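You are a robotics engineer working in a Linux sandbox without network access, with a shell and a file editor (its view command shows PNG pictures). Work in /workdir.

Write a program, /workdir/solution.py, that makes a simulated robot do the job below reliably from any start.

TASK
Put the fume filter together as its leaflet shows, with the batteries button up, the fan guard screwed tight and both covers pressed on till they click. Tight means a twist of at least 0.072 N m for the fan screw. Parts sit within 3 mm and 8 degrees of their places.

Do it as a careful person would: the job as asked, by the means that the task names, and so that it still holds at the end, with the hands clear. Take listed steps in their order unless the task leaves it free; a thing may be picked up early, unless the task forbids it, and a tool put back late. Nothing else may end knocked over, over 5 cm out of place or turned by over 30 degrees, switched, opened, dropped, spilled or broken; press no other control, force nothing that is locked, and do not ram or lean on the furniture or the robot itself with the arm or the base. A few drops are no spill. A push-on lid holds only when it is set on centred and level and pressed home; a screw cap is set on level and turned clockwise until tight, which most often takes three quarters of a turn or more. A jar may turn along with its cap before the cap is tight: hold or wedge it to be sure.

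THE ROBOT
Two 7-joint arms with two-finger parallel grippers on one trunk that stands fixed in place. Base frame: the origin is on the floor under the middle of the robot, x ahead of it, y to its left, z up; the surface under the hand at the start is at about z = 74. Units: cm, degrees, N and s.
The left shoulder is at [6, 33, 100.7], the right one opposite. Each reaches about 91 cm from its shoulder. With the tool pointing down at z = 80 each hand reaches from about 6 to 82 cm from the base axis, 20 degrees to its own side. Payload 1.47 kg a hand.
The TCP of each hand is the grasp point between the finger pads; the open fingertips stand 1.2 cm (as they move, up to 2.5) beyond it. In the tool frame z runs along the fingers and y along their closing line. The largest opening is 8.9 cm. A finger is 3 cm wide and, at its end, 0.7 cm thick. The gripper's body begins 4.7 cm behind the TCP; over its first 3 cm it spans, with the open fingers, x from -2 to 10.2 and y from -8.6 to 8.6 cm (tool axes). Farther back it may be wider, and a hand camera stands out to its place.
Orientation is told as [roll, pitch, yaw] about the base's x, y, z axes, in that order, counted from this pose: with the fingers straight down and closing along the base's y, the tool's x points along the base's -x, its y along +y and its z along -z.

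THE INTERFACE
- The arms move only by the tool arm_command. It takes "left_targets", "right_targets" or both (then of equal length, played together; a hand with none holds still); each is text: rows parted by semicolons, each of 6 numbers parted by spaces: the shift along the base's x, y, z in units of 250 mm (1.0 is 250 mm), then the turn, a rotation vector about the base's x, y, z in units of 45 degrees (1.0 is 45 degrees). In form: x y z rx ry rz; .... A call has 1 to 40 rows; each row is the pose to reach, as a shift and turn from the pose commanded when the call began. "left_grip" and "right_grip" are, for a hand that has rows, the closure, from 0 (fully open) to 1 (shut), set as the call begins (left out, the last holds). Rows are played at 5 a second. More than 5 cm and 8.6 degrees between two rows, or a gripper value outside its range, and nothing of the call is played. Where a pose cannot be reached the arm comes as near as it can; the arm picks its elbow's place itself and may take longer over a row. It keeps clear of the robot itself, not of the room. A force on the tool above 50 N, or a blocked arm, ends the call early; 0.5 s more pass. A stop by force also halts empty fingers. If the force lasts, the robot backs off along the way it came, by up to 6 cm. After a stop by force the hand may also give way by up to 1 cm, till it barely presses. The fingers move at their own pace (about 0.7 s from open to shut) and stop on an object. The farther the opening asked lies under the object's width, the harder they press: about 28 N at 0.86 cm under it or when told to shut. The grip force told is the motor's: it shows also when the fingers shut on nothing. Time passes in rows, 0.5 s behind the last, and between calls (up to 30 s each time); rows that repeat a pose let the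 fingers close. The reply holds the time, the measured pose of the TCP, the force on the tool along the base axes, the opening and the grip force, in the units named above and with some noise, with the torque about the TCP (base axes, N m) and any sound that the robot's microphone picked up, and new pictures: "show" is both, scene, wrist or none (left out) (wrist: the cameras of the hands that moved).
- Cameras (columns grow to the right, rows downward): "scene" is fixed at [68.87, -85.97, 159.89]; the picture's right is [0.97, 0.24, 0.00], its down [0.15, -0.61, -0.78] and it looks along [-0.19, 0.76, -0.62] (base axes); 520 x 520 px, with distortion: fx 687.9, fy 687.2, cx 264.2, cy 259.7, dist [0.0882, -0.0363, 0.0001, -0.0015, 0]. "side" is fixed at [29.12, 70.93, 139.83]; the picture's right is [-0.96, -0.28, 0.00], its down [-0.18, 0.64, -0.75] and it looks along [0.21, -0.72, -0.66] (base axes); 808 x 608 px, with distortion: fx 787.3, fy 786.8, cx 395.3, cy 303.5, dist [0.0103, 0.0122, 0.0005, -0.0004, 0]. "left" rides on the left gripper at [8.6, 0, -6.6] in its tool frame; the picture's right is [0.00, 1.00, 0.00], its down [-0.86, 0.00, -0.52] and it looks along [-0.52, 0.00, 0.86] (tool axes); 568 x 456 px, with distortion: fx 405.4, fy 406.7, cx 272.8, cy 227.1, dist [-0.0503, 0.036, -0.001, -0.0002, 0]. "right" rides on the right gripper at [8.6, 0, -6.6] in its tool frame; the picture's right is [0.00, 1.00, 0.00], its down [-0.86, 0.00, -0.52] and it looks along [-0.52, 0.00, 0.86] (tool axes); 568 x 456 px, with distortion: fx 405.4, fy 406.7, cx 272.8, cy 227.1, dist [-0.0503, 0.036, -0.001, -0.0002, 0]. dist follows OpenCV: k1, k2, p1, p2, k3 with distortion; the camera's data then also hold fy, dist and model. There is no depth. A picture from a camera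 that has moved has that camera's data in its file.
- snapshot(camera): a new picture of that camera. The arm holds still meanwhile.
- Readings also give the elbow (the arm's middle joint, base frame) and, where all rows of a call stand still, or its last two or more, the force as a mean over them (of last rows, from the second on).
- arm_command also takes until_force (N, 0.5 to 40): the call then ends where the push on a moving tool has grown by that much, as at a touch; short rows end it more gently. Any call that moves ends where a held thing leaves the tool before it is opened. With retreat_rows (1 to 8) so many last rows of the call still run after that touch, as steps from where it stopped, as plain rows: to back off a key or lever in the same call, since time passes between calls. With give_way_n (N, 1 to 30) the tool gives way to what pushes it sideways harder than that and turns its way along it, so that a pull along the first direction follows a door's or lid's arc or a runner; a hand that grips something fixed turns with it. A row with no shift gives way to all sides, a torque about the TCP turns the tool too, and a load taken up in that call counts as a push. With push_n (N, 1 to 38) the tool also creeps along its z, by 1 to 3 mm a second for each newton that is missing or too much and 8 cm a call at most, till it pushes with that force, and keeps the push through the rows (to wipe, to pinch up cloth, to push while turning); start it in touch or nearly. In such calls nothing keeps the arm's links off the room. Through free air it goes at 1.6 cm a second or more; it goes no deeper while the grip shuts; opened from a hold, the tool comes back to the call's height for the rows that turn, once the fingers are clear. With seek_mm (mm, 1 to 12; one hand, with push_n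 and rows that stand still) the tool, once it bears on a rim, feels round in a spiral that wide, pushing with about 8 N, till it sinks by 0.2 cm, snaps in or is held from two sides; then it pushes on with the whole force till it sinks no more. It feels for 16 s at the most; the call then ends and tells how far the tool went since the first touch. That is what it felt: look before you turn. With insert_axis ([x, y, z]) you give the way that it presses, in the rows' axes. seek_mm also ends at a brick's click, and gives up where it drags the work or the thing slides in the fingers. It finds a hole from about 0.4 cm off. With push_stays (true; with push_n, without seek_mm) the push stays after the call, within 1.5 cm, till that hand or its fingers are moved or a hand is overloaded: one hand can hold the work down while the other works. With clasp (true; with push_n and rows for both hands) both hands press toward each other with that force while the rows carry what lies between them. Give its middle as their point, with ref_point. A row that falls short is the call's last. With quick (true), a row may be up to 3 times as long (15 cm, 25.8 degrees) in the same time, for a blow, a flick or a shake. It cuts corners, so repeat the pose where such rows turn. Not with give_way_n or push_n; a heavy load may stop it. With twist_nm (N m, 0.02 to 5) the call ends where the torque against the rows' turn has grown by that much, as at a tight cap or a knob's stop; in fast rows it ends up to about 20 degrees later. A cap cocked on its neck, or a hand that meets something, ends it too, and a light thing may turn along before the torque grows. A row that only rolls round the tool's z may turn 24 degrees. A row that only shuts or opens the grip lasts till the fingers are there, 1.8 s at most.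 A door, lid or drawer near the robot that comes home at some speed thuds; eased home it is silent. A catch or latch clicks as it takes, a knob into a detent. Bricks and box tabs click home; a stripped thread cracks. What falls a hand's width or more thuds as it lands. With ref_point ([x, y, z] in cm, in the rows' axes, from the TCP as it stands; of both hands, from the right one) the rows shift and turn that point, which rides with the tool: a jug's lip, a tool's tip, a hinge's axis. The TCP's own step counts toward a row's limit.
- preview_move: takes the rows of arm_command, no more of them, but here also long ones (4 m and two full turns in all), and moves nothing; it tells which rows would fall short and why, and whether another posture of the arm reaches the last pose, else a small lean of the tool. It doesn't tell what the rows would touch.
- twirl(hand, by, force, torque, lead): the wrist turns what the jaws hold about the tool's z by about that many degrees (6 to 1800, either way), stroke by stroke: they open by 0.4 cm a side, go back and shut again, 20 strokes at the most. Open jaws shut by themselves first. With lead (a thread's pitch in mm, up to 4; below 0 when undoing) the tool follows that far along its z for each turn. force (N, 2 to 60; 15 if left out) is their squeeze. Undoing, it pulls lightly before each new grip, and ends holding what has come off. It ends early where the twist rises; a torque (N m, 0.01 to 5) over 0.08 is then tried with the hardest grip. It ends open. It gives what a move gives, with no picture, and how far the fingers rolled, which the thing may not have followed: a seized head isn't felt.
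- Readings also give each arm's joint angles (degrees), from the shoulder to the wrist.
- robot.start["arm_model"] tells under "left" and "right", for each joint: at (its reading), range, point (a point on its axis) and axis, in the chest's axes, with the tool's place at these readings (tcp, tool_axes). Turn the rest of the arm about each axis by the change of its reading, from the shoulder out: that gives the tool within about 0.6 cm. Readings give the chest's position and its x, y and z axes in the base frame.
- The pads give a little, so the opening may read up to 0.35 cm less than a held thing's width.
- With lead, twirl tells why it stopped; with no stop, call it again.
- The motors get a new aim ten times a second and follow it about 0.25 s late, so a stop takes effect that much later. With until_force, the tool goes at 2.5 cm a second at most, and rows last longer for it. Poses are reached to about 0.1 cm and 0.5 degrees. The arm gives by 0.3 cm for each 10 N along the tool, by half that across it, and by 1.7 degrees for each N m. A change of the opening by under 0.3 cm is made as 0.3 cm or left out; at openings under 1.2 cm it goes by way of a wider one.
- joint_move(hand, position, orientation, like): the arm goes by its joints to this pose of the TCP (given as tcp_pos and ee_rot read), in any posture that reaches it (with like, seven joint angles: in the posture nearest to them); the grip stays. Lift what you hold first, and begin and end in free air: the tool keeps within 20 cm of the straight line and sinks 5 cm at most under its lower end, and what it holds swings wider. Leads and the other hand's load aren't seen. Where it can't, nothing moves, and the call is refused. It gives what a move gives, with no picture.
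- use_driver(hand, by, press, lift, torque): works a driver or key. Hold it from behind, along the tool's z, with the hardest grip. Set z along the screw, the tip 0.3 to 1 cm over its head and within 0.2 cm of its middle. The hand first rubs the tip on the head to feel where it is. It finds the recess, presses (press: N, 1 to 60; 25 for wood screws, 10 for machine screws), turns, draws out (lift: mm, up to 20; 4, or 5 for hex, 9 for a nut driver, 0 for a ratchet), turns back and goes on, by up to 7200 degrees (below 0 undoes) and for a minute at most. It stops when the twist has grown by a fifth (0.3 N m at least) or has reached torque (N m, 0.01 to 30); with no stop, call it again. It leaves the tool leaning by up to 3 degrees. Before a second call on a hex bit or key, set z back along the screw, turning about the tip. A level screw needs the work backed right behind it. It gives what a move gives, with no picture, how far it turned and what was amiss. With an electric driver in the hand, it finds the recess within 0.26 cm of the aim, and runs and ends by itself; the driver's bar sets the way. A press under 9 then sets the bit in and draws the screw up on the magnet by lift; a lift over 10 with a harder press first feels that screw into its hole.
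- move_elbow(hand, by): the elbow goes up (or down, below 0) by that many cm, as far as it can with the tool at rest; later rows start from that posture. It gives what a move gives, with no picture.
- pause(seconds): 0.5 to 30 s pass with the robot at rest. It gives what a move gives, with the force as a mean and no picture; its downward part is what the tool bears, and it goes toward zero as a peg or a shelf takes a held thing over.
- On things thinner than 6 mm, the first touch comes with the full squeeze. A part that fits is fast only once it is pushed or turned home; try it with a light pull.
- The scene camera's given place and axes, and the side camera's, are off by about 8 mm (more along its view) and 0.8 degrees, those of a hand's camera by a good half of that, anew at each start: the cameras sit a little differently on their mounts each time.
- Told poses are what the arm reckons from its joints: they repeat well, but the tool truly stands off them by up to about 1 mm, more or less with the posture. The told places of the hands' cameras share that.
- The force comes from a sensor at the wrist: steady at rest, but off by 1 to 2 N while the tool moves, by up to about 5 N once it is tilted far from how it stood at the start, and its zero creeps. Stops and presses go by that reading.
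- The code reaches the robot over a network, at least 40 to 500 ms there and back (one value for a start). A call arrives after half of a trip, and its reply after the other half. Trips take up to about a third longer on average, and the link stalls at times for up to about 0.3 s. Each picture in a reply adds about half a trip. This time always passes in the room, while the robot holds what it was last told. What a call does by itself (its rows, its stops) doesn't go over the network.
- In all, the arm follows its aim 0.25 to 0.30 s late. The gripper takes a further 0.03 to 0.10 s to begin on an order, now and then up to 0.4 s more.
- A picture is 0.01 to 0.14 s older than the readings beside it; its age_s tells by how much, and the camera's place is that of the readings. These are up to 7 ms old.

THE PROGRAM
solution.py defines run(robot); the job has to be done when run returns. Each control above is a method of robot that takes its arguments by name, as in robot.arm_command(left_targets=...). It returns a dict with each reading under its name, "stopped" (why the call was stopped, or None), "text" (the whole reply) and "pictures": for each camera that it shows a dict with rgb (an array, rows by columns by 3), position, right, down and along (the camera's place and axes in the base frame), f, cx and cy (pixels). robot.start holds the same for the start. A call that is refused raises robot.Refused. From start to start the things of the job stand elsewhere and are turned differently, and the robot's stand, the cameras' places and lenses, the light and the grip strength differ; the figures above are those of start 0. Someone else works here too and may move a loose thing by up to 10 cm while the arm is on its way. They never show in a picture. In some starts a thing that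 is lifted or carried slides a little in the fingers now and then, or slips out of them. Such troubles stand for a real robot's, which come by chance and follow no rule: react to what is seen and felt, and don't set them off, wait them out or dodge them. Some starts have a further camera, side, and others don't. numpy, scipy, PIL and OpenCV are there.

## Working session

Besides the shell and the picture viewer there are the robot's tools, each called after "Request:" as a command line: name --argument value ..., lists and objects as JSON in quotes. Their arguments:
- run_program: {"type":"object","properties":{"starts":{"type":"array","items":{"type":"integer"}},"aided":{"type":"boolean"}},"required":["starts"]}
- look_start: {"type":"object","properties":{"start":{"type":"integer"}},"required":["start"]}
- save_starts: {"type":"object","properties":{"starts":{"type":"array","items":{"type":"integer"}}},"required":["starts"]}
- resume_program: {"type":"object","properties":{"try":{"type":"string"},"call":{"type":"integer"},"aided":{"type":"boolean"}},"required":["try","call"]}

Start 0 reads:
time: 0.0
left_tcp_pos: [43.56, 30.87, 102.47]
left_ee_rot: [0.0, 0.0, 0.0]
left_force: [-0.1, -0.1, 0.0]
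left_wrist_torque: [0.01, -0.01, 0.0]
left_grip_width: 8.89
left_finger_force: 0.0
left_joint angles: [51.4, -27.0, -40.0, 126.6, -17.6, 75.4, -160.7]
left_elbow: [2.61, 42.69, 128.6]
right_tcp_pos: [38.66, -6.11, 109.06]
right_ee_rot: [0.0, 0.0, 0.1]
right_force: [-0.1, 0.0, 0.0]
right_wrist_torque: [0.0, -0.02, 0.0]
right_grip_width: 8.89
right_finger_force: 0.1
right_joint angles: [35.8, -10.7, 3.2, 108.1, 0.6, 82.6, -141.2]
right_elbow: [5.58, -32.9, 130.5]
chest position: [-0.02, 0.0, 100.69]
chest axes: [[1.0, 0.0004, 0.0], [-0.0004, 1.0, 0.0], [0.0, 0.0, 1.0]]
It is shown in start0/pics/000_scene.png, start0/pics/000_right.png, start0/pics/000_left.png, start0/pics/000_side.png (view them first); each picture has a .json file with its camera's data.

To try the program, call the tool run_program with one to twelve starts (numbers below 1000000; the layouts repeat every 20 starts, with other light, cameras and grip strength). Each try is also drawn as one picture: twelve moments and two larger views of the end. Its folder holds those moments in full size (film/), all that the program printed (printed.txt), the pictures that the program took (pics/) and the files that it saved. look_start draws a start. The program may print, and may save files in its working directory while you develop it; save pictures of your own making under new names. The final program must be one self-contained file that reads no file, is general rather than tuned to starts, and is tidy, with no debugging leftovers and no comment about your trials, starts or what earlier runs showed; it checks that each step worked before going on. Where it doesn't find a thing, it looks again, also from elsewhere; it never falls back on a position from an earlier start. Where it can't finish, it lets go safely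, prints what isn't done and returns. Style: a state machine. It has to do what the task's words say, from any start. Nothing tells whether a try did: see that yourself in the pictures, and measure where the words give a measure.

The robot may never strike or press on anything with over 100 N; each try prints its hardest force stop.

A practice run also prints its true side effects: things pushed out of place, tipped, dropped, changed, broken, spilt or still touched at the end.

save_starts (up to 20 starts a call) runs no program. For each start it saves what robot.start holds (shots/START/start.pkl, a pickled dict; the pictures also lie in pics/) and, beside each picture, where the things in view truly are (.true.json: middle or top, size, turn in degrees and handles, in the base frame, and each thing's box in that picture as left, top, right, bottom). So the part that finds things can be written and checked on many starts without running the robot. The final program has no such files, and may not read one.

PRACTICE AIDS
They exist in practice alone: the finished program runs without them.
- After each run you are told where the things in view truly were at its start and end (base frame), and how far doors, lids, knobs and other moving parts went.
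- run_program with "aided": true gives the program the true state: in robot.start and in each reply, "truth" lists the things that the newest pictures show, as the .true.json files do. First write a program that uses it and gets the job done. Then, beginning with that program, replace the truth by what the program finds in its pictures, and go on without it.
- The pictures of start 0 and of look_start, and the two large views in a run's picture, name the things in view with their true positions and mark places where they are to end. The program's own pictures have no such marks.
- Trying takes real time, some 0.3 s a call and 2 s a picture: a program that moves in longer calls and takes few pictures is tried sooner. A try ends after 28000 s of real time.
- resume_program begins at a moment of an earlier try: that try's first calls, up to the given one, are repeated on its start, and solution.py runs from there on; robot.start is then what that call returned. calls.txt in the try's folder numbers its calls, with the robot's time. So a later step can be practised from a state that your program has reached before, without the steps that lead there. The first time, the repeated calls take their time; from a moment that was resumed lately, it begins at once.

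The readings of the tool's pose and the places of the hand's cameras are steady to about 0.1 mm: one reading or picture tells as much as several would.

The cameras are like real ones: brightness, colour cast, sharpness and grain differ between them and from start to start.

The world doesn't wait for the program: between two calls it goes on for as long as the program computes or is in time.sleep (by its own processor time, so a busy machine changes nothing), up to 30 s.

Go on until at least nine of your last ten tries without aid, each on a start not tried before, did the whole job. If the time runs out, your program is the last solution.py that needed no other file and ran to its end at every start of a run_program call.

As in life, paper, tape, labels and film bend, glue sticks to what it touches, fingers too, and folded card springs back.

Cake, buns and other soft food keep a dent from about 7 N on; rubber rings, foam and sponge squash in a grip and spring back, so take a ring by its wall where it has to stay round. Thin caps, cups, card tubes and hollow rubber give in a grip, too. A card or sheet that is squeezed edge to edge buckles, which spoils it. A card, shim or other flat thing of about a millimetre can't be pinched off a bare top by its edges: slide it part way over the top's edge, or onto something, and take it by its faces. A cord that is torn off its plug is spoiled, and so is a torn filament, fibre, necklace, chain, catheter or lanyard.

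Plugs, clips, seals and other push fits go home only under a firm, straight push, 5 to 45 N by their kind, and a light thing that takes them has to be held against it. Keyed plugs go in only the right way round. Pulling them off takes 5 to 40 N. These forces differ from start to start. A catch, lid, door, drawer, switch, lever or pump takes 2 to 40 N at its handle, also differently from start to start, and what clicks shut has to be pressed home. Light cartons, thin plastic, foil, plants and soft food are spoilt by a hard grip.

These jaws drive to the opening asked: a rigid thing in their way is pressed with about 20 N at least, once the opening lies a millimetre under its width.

```bash
cd /workdir; ls -laR . | head -50; cat start0/pics/*.json; nproc; free -g; python3 -c "import cv2, scipy, numpy; print(cv2.__version__, scipy.__version__, numpy.__version__)"
```

```text
.:
total 16
drwxr-xr-x  4 agent agent 4096 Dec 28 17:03 .
drwxr-xr-x 22 root  root  4096 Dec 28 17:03 ..
drwxr-xr-x  2 agent agent 4096 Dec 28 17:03 pics
drwxr-xr-x  3 agent agent 4096 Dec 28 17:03 start0

./pics:
total 8
drwxr-xr-x 2 agent agent 4096 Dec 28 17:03 .
drwxr-xr-x 4 agent agent 4096 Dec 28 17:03 ..

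./start0:
total 12
drwxr-xr-x 3 agent agent 4096 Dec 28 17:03 .
drwxr-xr-x 4 agent agent 4096 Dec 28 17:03 ..
drwxr-xr-x 2 agent agent 4096 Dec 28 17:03 pics

./start0/pics:
total 1640
drwxr-xr-x 2 agent agent   4096 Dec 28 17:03 .
drwxr-xr-x 3 agent agent   4096 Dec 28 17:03 ..
-rw-r--r-- 1 agent agent    271 Jan  1  1970 000_left.json
-rw-r--r-- 1 agent agent 349925 Jan  1  1970 000_left.png
-rw-r--r-- 1 agent agent    271 Jan  1  1970 000_right.json
-rw-r--r-- 1 agent agent 286527 Jan  1  1970 000_right.png
-rw-r--r-- 1 agent agent    273 Jan  1  1970 000_scene.json
-rw-r--r-- 1 agent agent 365211 Jan  1  1970 000_scene.png
-rw-r--r-- 1 agent agent    273 Jan  1  1970 000_side.json
-rw-r--r-- 1 agent agent 644043 Jan  1  1970 000_side.png
{"position": [34.86, 30.9, 109.05], "right": [-0.0005, 1.0, -0.0001], "down": [0.8567, 0.0005, 0.5158], "along": [0.5158, 0.0001, -0.8567], "f": 405.4, "cx": 272.8, "cy": 227.1, "fy": 406.7, "dist": [-0.0503, 0.036, -0.001, -0.0002, 0], "model": "radial", "age_s": 0.109}{"position": [30.07, -6.12, 115.68], "right": [-0.002, 1.0, -0.0004], "down": [0.8565, 0.0019, 0.5161], "along": [0.5161, 0.0006, -0.8565], "f": 405.4, "cx": 272.8, "cy": 227.1, "fy": 406.7, "dist": [-0.0503, 0.036, -0.001, -0.0002, 0], "model": "radial", "age_s": 0.119}{"position": [68.87, -85.97, 159.89], "right": [0.9695, 0.245, 0.0], "down": [0.153, -0.6054, -0.7811], "along": [-0.1913, 0.7573, -0.6244], "f": 687.9, "cx": 264.2, "cy": 259.7, "fy": 687.2, "dist": [0.0882, -0.0363, 0.0001, -0.0015, 0], "model": "radial", "age_s": 0.088}{"position": [29.12, 70.93, 139.83], "right": [-0.961, -0.2765, 0.0], "down": [-0.1829, 0.6358, -0.7499], "along": [0.2073, -0.7207, -0.6616], "f": 787.3, "cx": 395.3, "cy": 303.5, "fy": 786.8, "dist": [0.0103, 0.0122, 0.0005, -0.0004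, 0], "model": "radial", "age_s": 0.09}2
               total        used        free      shared  buff/cache   available
Mem:               3           0           3           0           0           3
Swap:              0           0           0
4.12.0 1.16.1 2.3.5
```

View /workdir/start0/pics/000_scene.png

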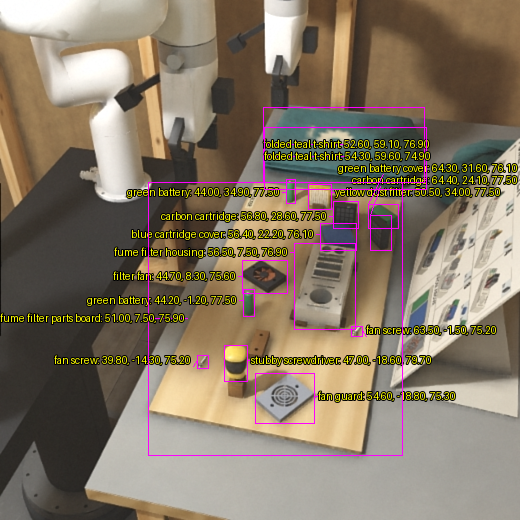

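View /workdir/start0/pics/000_right.png

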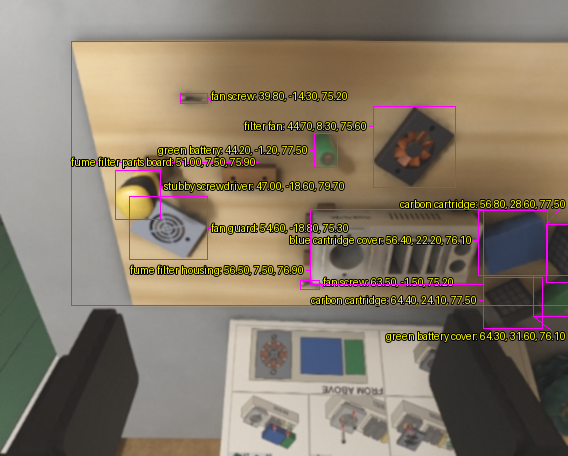

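View /workdir/start0/pics/000_left.png

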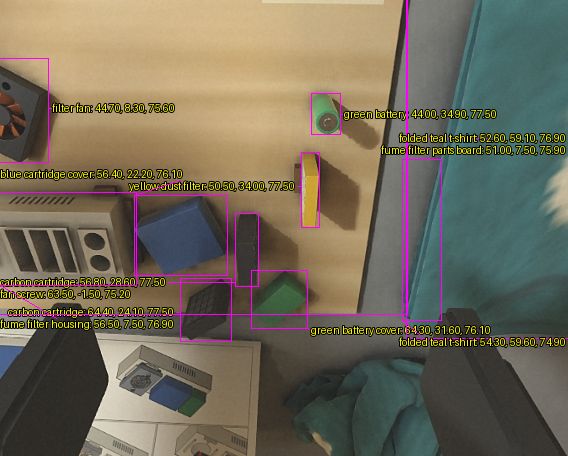

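View /workdir/start0/pics/000_side.png

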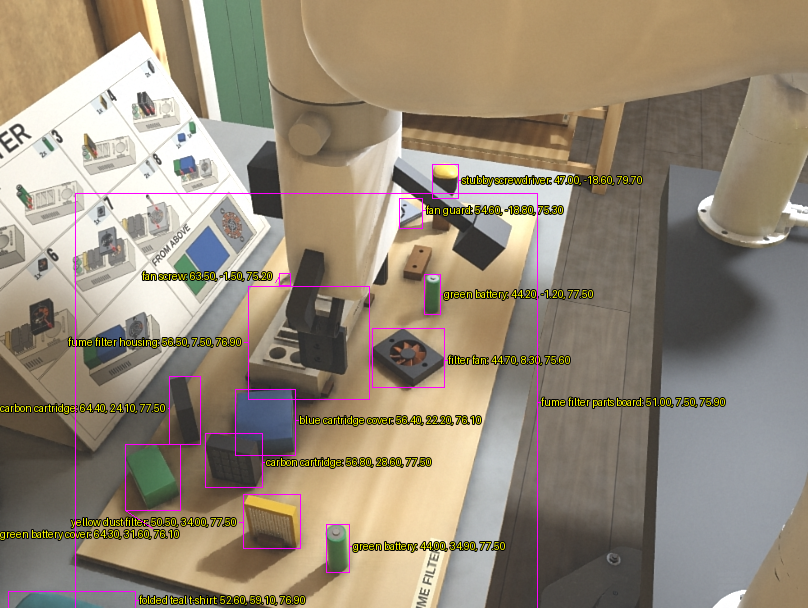

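Request:
save_starts --starts '[0,1,2,3,4,5,6,7,8,9,10,11,12,13,14,15,16,17,18,19]'

```text
shots/0: start.pkl, pics/000_scene.true.json, pics/000_right.true.json, pics/000_left.true.json, pics/000_side.true.json
shots/1: start.pkl, pics/000_scene.true.json, pics/000_right.true.json, pics/000_left.true.json, pics/000_side.true.json
shots/2: start.pkl, pics/000_scene.true.json, pics/000_right.true.json, pics/000_left.true.json, pics/000_side.true.json
shots/3: start.pkl, pics/000_scene.true.json, pics/000_right.true.json, pics/000_left.true.json, pics/000_side.true.json
shots/4: start.pkl, pics/000_scene.true.json, pics/000_right.true.json, pics/000_left.true.json, pics/000_side.true.json
shots/5: start.pkl, pics/000_scene.true.json, pics/000_right.true.json, pics/000_left.true.json, pics/000_side.true.json
shots/6: start.pkl, pics/000_scene.true.json, pics/000_right.true.json, pics/000_left.true.json, pics/000_side.true.json
shots/7: start.pkl, pics/000_scene.true.json, pics/000_right.true.json, pics/000_left.true.json, pics/000_side.true.json
shots/8: start.pkl, pics/000_scene.true.json, pics/000_right.true.json, pics/000_left.true.json, pics/000_side.true.json
shots/9: start.pkl, pics/000_scene.true.json, pics/000_right.true.json, pics/000_left.true.json, pics/000_side.true.json
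shots/10: start.pkl, pics/000_scene.true.json, pics/000_right.true.json, pics/000_left.true.json, pics/000_side.true.json
shots/11: start.pkl, pics/000_scene.true.json, pics/000_right.true.json, pics/000_left.true.json, pics/000_side.true.json
shots/12: start.pkl, pics/000_scene.true.json, pics/000_right.true.json, pics/000_left.true.json, pics/000_side.true.json
shots/13: start.pkl, pics/000_scene.true.json, pics/000_right.true.json, pics/000_left.true.json, pics/000_side.true.json
shots/14: start.pkl, pics/000_scene.true.json, pics/000_right.true.json, pics/000_left.true.json, pics/000_side.true.json
shots/15: start.pkl, pics/000_scene.true.json, pics/000_right.true.json, pics/000_left.true.json, pics/000_side.true.json
shots/16: start.pkl, pics/000_scene.true.json, pics/000_right.true.json, pics/000_left.true.json, pics/000_side.true.json
shots/17: start.pkl, pics/000_scene.true.json, pics/000_right.true.json, pics/000_left.true.json, pics/000_side.true.json
shots/18: start.pkl, pics/000_scene.true.json, pics/000_right.true.json, pics/000_left.true.json, pics/000_side.true.json
shots/19: start.pkl, pics/000_scene.true.json, pics/000_right.true.json, pics/000_left.true.json, pics/000_side.true.json
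```

```bash
cd /workdir; ls shots/0 shots/0/pics; python3 -c "
import json
d=json.load(open('shots/0/pics/000_scene.true.json'))
print(type(d))
for t in (d if isinstance(d,list) else d.items()): print(t)
"; python3 -c "
import pickle
d=pickle.load(open('shots/0/start.pkl','rb'))
for k,v in d.items():
    if k=='pictures':
        for c,p in v.items(): print(c,{kk:(vv if kk!='rgb' else vv.shape) for kk,vv in p.items()})
    else: print(k,':',v)
"
```

```text
shots/0:
pics
start.pkl

shots/0/pics:
000_left.json
000_left.png
000_left.true.json
000_right.json
000_right.png
000_right.true.json
000_scene.json
000_scene.png
000_scene.true.json
000_side.json
000_side.png
000_side.true.json
<class 'dict'>
('time_s', 0.0)
('things', [{'name': 'green battery', 'centre': [44.2, -1.2, 77.5], 'size': [1.8, 1.8, 5.2], 'yaw': -69.0, 'tilt': 0, 'foot_top_z': [74.9, 80.1], 'box': [243, 289, 254, 316]}, {'name': 'green battery', 'centre': [44.0, 34.9, 77.5], 'size': [1.8, 1.8, 5.2], 'yaw': 62.0, 'tilt': 0, 'foot_top_z': [74.9, 80.1], 'box': [286, 179, 295, 203]}, {'name': 'yellow dust filter', 'centre': [50.5, 34.0, 77.5], 'size': [1.0, 4.6, 5.2], 'yaw': -90.0, 'tilt': 0, 'foot_top_z': [74.9, 80.1], 'box': [308, 184, 331, 209]}, {'name': 'carbon cartridge', 'centre': [64.4, 24.1, 77.5], 'size': [1.6, 4.6, 5.2], 'yaw': 36.0, 'tilt': 0, 'foot_top_z': [74.9, 80.1], 'box': [370, 215, 391, 250]}, {'name': 'carbon cartridge', 'centre': [56.8, 28.6, 77.5], 'size': [1.6, 4.6, 5.2], 'yaw': 92.0, 'tilt': 0, 'foot_top_z': [74.9, 80.1], 'box': [333, 201, 358, 228]}, {'name': 'filter fan', 'centre': [44.7, 8.3, 75.6], 'size': [5.0, 6.8, 1.4], 'yaw': 59.0, 'tilt': 0, 'foot_top_z': [74.9, 76.3], 'box': [242, 260, 287, 293]}, {'name': 'fan guard', 'centre': [54.6, -18.8, 75.3], 'size': [5.6, 7.4, 0.9],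 'yaw': -33.0, 'tilt': 0, 'foot_top_z': [74.9, 75.8], 'box': [255, 373, 314, 423]}, {'name': 'fan screw', 'centre': [39.8, -14.3, 75.2], 'size': [0.9, 0.9, 2.6], 'yaw': 149.0, 'tilt': 83, 'foot_top_z': [74.5, 75.9], 'box': [197, 355, 208, 368]}, {'name': 'fan screw', 'centre': [63.5, -1.5, 75.2], 'size': [0.9, 0.9, 2.6], 'yaw': -1.0, 'tilt': 83, 'foot_top_z': [74.5, 75.9], 'box': [351, 326, 362, 336]}, {'name': 'green battery cover', 'centre': [64.3, 31.6, 76.1], 'size': [3.1, 5.4, 2.4], 'yaw': 49.0, 'tilt': 0, 'foot_top_z': [74.9, 77.3], 'box': [368, 204, 398, 228]}, {'name': 'blue cartridge cover', 'centre': [56.4, 22.2, 76.1], 'size': [6.7, 5.7, 2.4], 'yaw': -67.0, 'tilt': 0, 'foot_top_z': [74.9, 77.3], 'box': [320, 223, 356, 250]}, {'name': 'stubby screwdriver', 'centre': [47.0, -18.6, 79.7], 'size': [9.5, 3.6, 3.3], 'yaw': 95.0, 'tilt': 83, 'foot_top_z': [74.8, 84.6], 'handles': [[47.0, -19.0, 82.3]], 'box': [224, 345, 247, 381]}, {'name': 'fume filter housing', 'centre': [56.5, 7.5, 76.9], 'size': [18.4, 8.0, 4.0], 'yaw': -90.0, 'tilt': 0, 'foot_top_z': [74.9, 78.9], 'box': [294, 243, 355, 329]}, {'name': 'fume filter parts board', 'centre': [51.0, 7.5, 75.9], 'size': [66.0, 33.0, 3.9], 'yaw': -90.0, 'tilt': 0, 'foot_top_z': [74.0, 77.9], 'box': [148, 182, 402, 455]}, {'name': 'folded teal t-shirt', 'centre': [52.6, 59.1, 76.9], 'size': [28.6, 37.2, 2.0], 'yaw': -89.0, 'tilt': 0, 'foot_top_z': [76.0, 77.9], 'box': [263, 107, 424, 182]}, {'name': 'folded teal t-shirt', 'centre': [54.3, 59.6, 74.9], 'size': [28.6, 37.2, 2.0], 'yaw': -91.0, 'tilt': 0, 'foot_top_z': [73.6, 76.2], 'box': [264, 127, 426, 189]}])
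stopped : None
text : time: 0.0
left_tcp_pos: [43.56, 30.87, 102.47]
left_ee_rot: [0.0, 0.0, 0.0]
left_force: [-0.1, -0.1, 0.0]
left_wrist_torque: [0.01, -0.01, 0.0]
left_grip_width: 8.89
left_finger_force: 0.0
left_joint angles: [51.4, -27.0, -40.0, 126.6, -17.6, 75.4, -160.7]
left_elbow: [2.61, 42.69, 128.6]
right_tcp_pos: [38.66, -6.11, 109.06]
right_ee_rot: [0.0, 0.0, 0.1]
right_force: [-0.1, 0.0, 0.0]
right_wrist_torque: [0.0, -0.02, 0.0]
right_grip_width: 8.89
right_finger_force: 0.1
right_joint angles: [35.8, -10.7, 3.2, 108.1, 0.6, 82.6, -141.2]
right_elbow: [5.58, -32.9, 130.5]
chest position: [-0.02, 0.0, 100.69]
chest axes: [[1.0, 0.0004, 0.0], [-0.0004, 1.0, 0.0], [0.0, 0.0, 1.0]]
time : 0.0
left_tcp_pos : [43.56, 30.87, 102.47]
left_ee_rot : [0.0, 0.0, 0.0]
left_force : [-0.1, -0.1, 0.0]
left_wrist_torque : [0.01, -0.01, 0.0]
left_grip_width : 8.89
left_finger_force : 0.0
left_joint angles : [51.4, -27.0, -40.0, 126.6, -17.6, 75.4, -160.7]
left_elbow : [2.61, 42.69, 128.6]
right_tcp_pos : [38.66, -6.11, 109.06]
right_ee_rot : [0.0, 0.0, 0.1]
right_force : [-0.1, 0.0, 0.0]
right_wrist_torque : [0.0, -0.02, 0.0]
right_grip_width : 8.89
right_finger_force : 0.1
right_joint angles : [35.8, -10.7, 3.2, 108.1, 0.6, 82.6, -141.2]
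right_elbow : [5.58, -32.9, 130.5]
chest position : [-0.02, 0.0, 100.69]
chest axes : [[1.0, 0.0004, 0.0], [-0.0004, 1.0, 0.0], [0.0, 0.0, 1.0]]
scene {'position': array([ 68.87, -85.97, 159.89]), 'right': array([0.9695, 0.245 , 0.    ]), 'down': array([ 0.153 , -0.6054, -0.7811]), 'along': array([-0.1913,  0.7573, -0.6244]), 'f': 687.9, 'cx': 264.2, 'cy': 259.7, 'fy': 687.2, 'dist': array([ 0.0882, -0.0363,  0.0001, -0.0015,  0.    ]), 'model': 'radial', 'age_s': 0.088, 'rgb': (520, 520, 3)}
right {'position': array([ 30.07,  -6.12, 115.68]), 'right': array([-2.e-03,  1.e+00, -4.e-04]), 'down': array([0.8565, 0.0019, 0.5161]), 'along': array([ 5.161e-01,  6.000e-04, -8.565e-01]), 'f': 405.4, 'cx': 272.8, 'cy': 227.1, 'fy': 406.7, 'dist': array([-0.0503,  0.036 , -0.001 , -0.0002,  0.    ]), 'model': 'radial', 'age_s': 0.119, 'rgb': (456, 568, 3)}
left {'position': array([ 34.86,  30.9 , 109.05]), 'right': array([-5.e-04,  1.e+00, -1.e-04]), 'down': array([8.567e-01, 5.000e-04, 5.158e-01]), 'along': array([ 5.158e-01,  1.000e-04, -8.567e-01]), 'f': 405.4, 'cx': 272.8, 'cy': 227.1, 'fy': 406.7, 'dist': array([-0.0503,  0.036 , -0.001 , -0.0002,  0.    ]), 'model': 'radial', 'age_s': 0.109, 'rgb': (456, 568, 3)}
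side {'position': array([ 29.12,  70.93, 139.83]), 'right': array([-0.961 , -0.2765,  0.    ]), 'down': array([-0.1829,  0.6358, -0.7499]), 'along': array([ 0.2073, -0.7207, -0.6616]), 'f': 787.3, 'cx': 395.3, 'cy': 303.5, 'fy': 786.8, 'dist': array([ 0.0103,  0.0122,  0.0005, -0.0004,  0.    ]), 'model': 'radial', 'age_s': 0.09, 'rgb': (608, 808, 3)}
arm_model : {'left': {'at': [51.44, -27.01, -39.95, 126.63, -17.56, 75.4, -160.74], 'range': [[-175.0, 175.0], [-116.0, 118.0], [-175.0, 175.0], [-3.0, 181.0], [-175.0, 175.0], [-95.0, 178.0], [-175.0, 175.0]], 'point': [[6.0, 33.0, 0.0], [6.0, 33.0, 0.0], [-2.29, 43.4, 26.11], [2.58, 42.7, 27.93], [36.4, 33.36, 26.45], [36.4, 33.36, 26.45], [43.57, 30.85, 16.74]], 'axis': [[0.0, 0.0, -1.0], [0.7819, 0.6234, 0.0], [0.2831, -0.3551, -0.891], [0.2428, 0.9252, -0.2916], [-0.9135, 0.3192, 0.2522], [0.33, 0.944, 0.0004], [-0.0001, -0.0004, 1.0]], 'slides': [False, False, False, False, False, False, False], 'tcp': [43.57, 30.86, 1.76], 'tool_axes': [[-1.0, 0.0002, -0.0001], [0.0002, 1.0, 0.0004], [0.0001, 0.0004, -1.0]]}, 'right': {'at': [35.82, -10.69, 3.24, 108.09, 0.59, 82.58, -141.16], 'range': [[-175.0, 175.0], [-116.0, 118.0], [-175.0, 175.0], [-3.0, 181.0], [-175.0, 175.0], [-95.0, 178.0], [-175.0, 175.0]], 'point': [[6.0, -33.0, 0.0], [6.0, -33.0, 0.0], [1.59, -36.18, 28.79], [5.59, -32.93, 29.76], [32.74, -10.9, 33.03], [32.74, -10.9, 33.03], [38.66, -6.12, 23.33]], 'axis': [[0.0, 0.0, 1.0], [-0.5852, 0.8109, 0.0], [-0.1505, -0.1086, 0.9826], [-0.6293, 0.7771, -0.0105], [0.7715, 0.623, -0.1291], [-0.6283, 0.778, -0.0002], [0.0002, -0.0001, -1.0]], 'slides': [False, False, False, False, False, False, False], 'tcp': [38.66, -6.13, 8.35], 'tool_axes': [[-1.0, -0.0014, -0.0002], [-0.0014, 1.0, -0.0001], [0.0002, -0.0001, -1.0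]]}}
```

```bash
cd /workdir; mkdir -p tmp; cat > tmp/mont.py <<'E'
import sys, cv2, numpy as np
def mont(files, cols, scale=1.0, out='tmp/m.png', labels=None):
    ims=[cv2.imread(f) if isinstance(f,str) else f for f in files]
    ims=[cv2.resize(i,None,fx=scale,fy=scale,interpolation=cv2.INTER_AREA if scale<1 else cv2.INTER_CUBIC) for i in ims]
    h=max(i.shape[0] for i in ims); w=max(i.shape[1] for i in ims)
    rows=(len(ims)+cols-1)//cols
    M=np.zeros((rows*h,cols*w,3),np.uint8)
    for k,i in enumerate(ims):
        r,c=divmod(k,cols)
        M[r*h:r*h+i.shape[0],c*w:c*w+i.shape[1]]=i
        if labels: cv2.putText(M,str(labels[k]),(c*w+4,r*h+16),0,0.55,(0,0,255),2)
    cv2.imwrite(out,M)
if __name__=='__main__':
    mont(sys.argv[4:],int(sys.argv[2]),float(sys.argv[3]),sys.argv[1],[f.split('/')[-1][:-4] for f in sys.argv[4:]])
E
python3 - <<'E'
import sys; sys.path.insert(0,'tmp')
from mont import mont
mont([f'shots/{i}/pics/000_scene.png' for i in range(12)],4,0.9,'tmp/m.png',list(range(12)))
import json,glob
for i in range(20):
    T={}
    for f in glob.glob(f'shots/{i}/pics/*.true.json'):
        for t in json.load(open(f))['things']:
            T[(t['name'],tuple(t['centre']))]=t
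    print('---',i)
    for k in sorted(T):
        t=T[k]; print('  ',t['name'],t['centre'],t['size'],t['yaw'],t['tilt'],t['foot_top_z'][0])
    if i>=3: break
E
```

```text
--- 0
   blue cartridge cover [56.4, 22.2, 76.1] [6.7, 5.7, 2.4] -67.0 0 74.9
   carbon cartridge [56.8, 28.6, 77.5] [1.6, 4.6, 5.2] 92.0 0 74.9
   carbon cartridge [64.4, 24.1, 77.5] [1.6, 4.6, 5.2] 36.0 0 74.9
   fan guard [54.6, -18.8, 75.3] [5.6, 7.4, 0.9] -33.0 0 74.9
   fan screw [39.8, -14.3, 75.2] [0.9, 0.9, 2.6] 149.0 83 74.5
   fan screw [63.5, -1.5, 75.2] [0.9, 0.9, 2.6] -1.0 83 74.5
   filter fan [44.7, 8.3, 75.6] [5.0, 6.8, 1.4] 59.0 0 74.9
   folded teal t-shirt [52.6, 59.1, 76.9] [28.6, 37.2, 2.0] -89.0 0 76.0
   folded teal t-shirt [54.3, 59.6, 74.9] [28.6, 37.2, 2.0] -91.0 0 73.6
   fume filter housing [56.5, 7.5, 76.9] [18.4, 8.0, 4.0] -90.0 0 74.9
   fume filter parts board [51.0, 7.5, 75.9] [66.0, 33.0, 3.9] -90.0 0 74.0
   green battery [44.0, 34.9, 77.5] [1.8, 1.8, 5.2] 62.0 0 74.9
   green battery [44.2, -1.2, 77.5] [1.8, 1.8, 5.2] -69.0 0 74.9
   green battery cover [64.3, 31.6, 76.1] [3.1, 5.4, 2.4] 49.0 0 74.9
   stubby screwdriver [47.0, -18.6, 79.7] [9.5, 3.6, 3.3] 95.0 83 74.8
   yellow dust filter [50.5, 34.0, 77.5] [1.0, 4.6, 5.2] -90.0 0 74.9
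--- 1
   blue cartridge cover [42.3, 20.7, 76.1] [6.7, 5.7, 2.4] 142.0 0 74.9
   carbon cartridge [39.6, 29.0, 77.5] [1.6, 4.6, 5.2] -118.0 0 74.9
   carbon cartridge [44.2, -6.3, 77.5] [1.6, 4.6, 5.2] -141.0 0 74.9
   fan guard [73.3, -26.6, 75.2] [5.6, 7.4, 0.9] -17.0 12 74.0
   fan screw [54.6, -1.3, 75.2] [0.9, 0.9, 2.6] -73.0 83 74.5
   fan screw [58.6, -14.5, 75.2] [0.9, 0.9, 2.6] -97.0 83 74.5
   filter fan [68.5, -13.7, 75.6] [5.0, 6.8, 1.4] 99.0 0 74.9
   fume filter housing [61.5, 2.5, 76.9] [18.4, 8.0, 4.0] -90.0 0 74.9
   fume filter parts board [56.0, 2.5, 75.9] [66.0, 33.0, 3.9] -90.0 0 74.0
   green battery [47.2, 9.7, 77.5] [1.8, 1.8, 5.2] -119.0 0 74.9
   green battery [72.3, 7.1, 77.5] [1.8, 1.8, 5.2] 41.0 0 74.9
   green battery cover [69.9, 28.2, 76.1] [3.1, 5.4, 2.4] -19.0 0 74.9
   stubby screwdriver [52.0, -23.6, 79.7] [9.5, 3.6, 3.3] 95.0 83 74.8
   yellow dust filter [55.5, 29.0, 77.5] [1.0, 4.6, 5.2] -90.0 0 74.9
--- 2
   blue cartridge cover [41.1, 23.6, 76.1] [6.7, 5.7, 2.4] -162.0 0 74.9
   carbon cartridge [43.9, 3.7, 77.5] [1.6, 4.6, 5.2] 53.0 0 74.9
   carbon cartridge [44.1, 14.2, 77.5] [1.6, 4.6, 5.2] -13.0 0 74.9
   fan guard [61.2, -27.2, 75.3] [5.6, 7.4, 0.9] 77.0 0 74.9
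   fan screw [47.9, -16.2, 75.2] [0.9, 0.9, 2.6] -171.0 83 74.5
   fan screw [69.3, 12.0, 75.2] [0.9, 0.9, 2.6] -58.0 83 74.5
   filter fan [51.1, 5.5, 75.6] [5.0, 6.8, 1.4] 169.0 0 74.9
   fume filter housing [61.5, 2.5, 76.9] [18.4, 8.0, 4.0] -90.0 0 74.9
   fume filter parts board [56.0, 2.5, 75.9] [66.0, 33.0, 3.9] -90.0 0 74.0
   green battery [49.4, 24.7, 77.5] [1.8, 1.8, 5.2] -163.0 0 74.9
   green battery [60.3, 17.8, 77.5] [1.8, 1.8, 5.2] 18.0 0 74.9
   green battery cover [74.0, 30.6, 75.8] [3.1, 5.4, 2.4] 81.0 12 74.0
   stubby screwdriver [52.0, -23.7, 79.7] [9.5, 3.6, 3.3] 95.0 83 74.8
   yellow dust filter [55.5, 29.0, 77.5] [1.0, 4.6, 5.2] -90.0 0 74.9
--- 3
   blue cartridge cover [35.2, 19.2, 76.1] [6.7, 5.7, 2.4] -143.0 0 74.9
   carbon cartridge [63.9, 4.2, 77.5] [1.6, 4.6, 5.2] 143.0 0 74.9
   carbon cartridge [64.3, 15.4, 77.5] [1.6, 4.6, 5.2] 136.0 0 74.9
   fan guard [59.1, -30.4, 75.3] [5.6, 7.4, 0.9] 14.0 0 74.9
   fan screw [57.6, 9.6, 75.2] [0.9, 0.9, 2.6] 39.0 83 74.5
   fan screw [66.1, -21.8, 75.2] [0.9, 0.9, 2.6] 0.0 83 74.5
   filter fan [44.8, 0.3, 75.6] [5.0, 6.8, 1.4] 147.0 0 74.9
   folded teal t-shirt [52.6, 49.1, 76.9] [28.6, 37.2, 2.0] -89.0 0 76.0
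   folded teal t-shirt [54.3, 49.6, 74.9] [28.6, 37.2, 2.0] -91.0 0 73.6
   fume filter housing [56.5, -2.5, 76.9] [18.4, 8.0, 4.0] -90.0 0 74.9
   fume filter parts board [51.0, -2.5, 75.9] [66.0, 33.0, 3.9] -90.0 0 74.0
   green battery [44.0, -7.0, 77.5] [1.8, 1.8, 5.2] -85.0 0 74.9
   green battery [64.3, -1.0, 77.5] [1.8, 1.8, 5.2] -99.0 0 74.9
   green battery cover [60.5, 25.0, 76.1] [3.1, 5.4, 2.4] -90.0 0 74.9
   stubby screwdriver [47.0, -28.6, 79.7] [9.5, 3.6, 3.3] 95.0 83 74.8
   yellow dust filter [50.5, 24.0, 77.5] [1.0, 4.6, 5.2] -90.0 0 74.9
```

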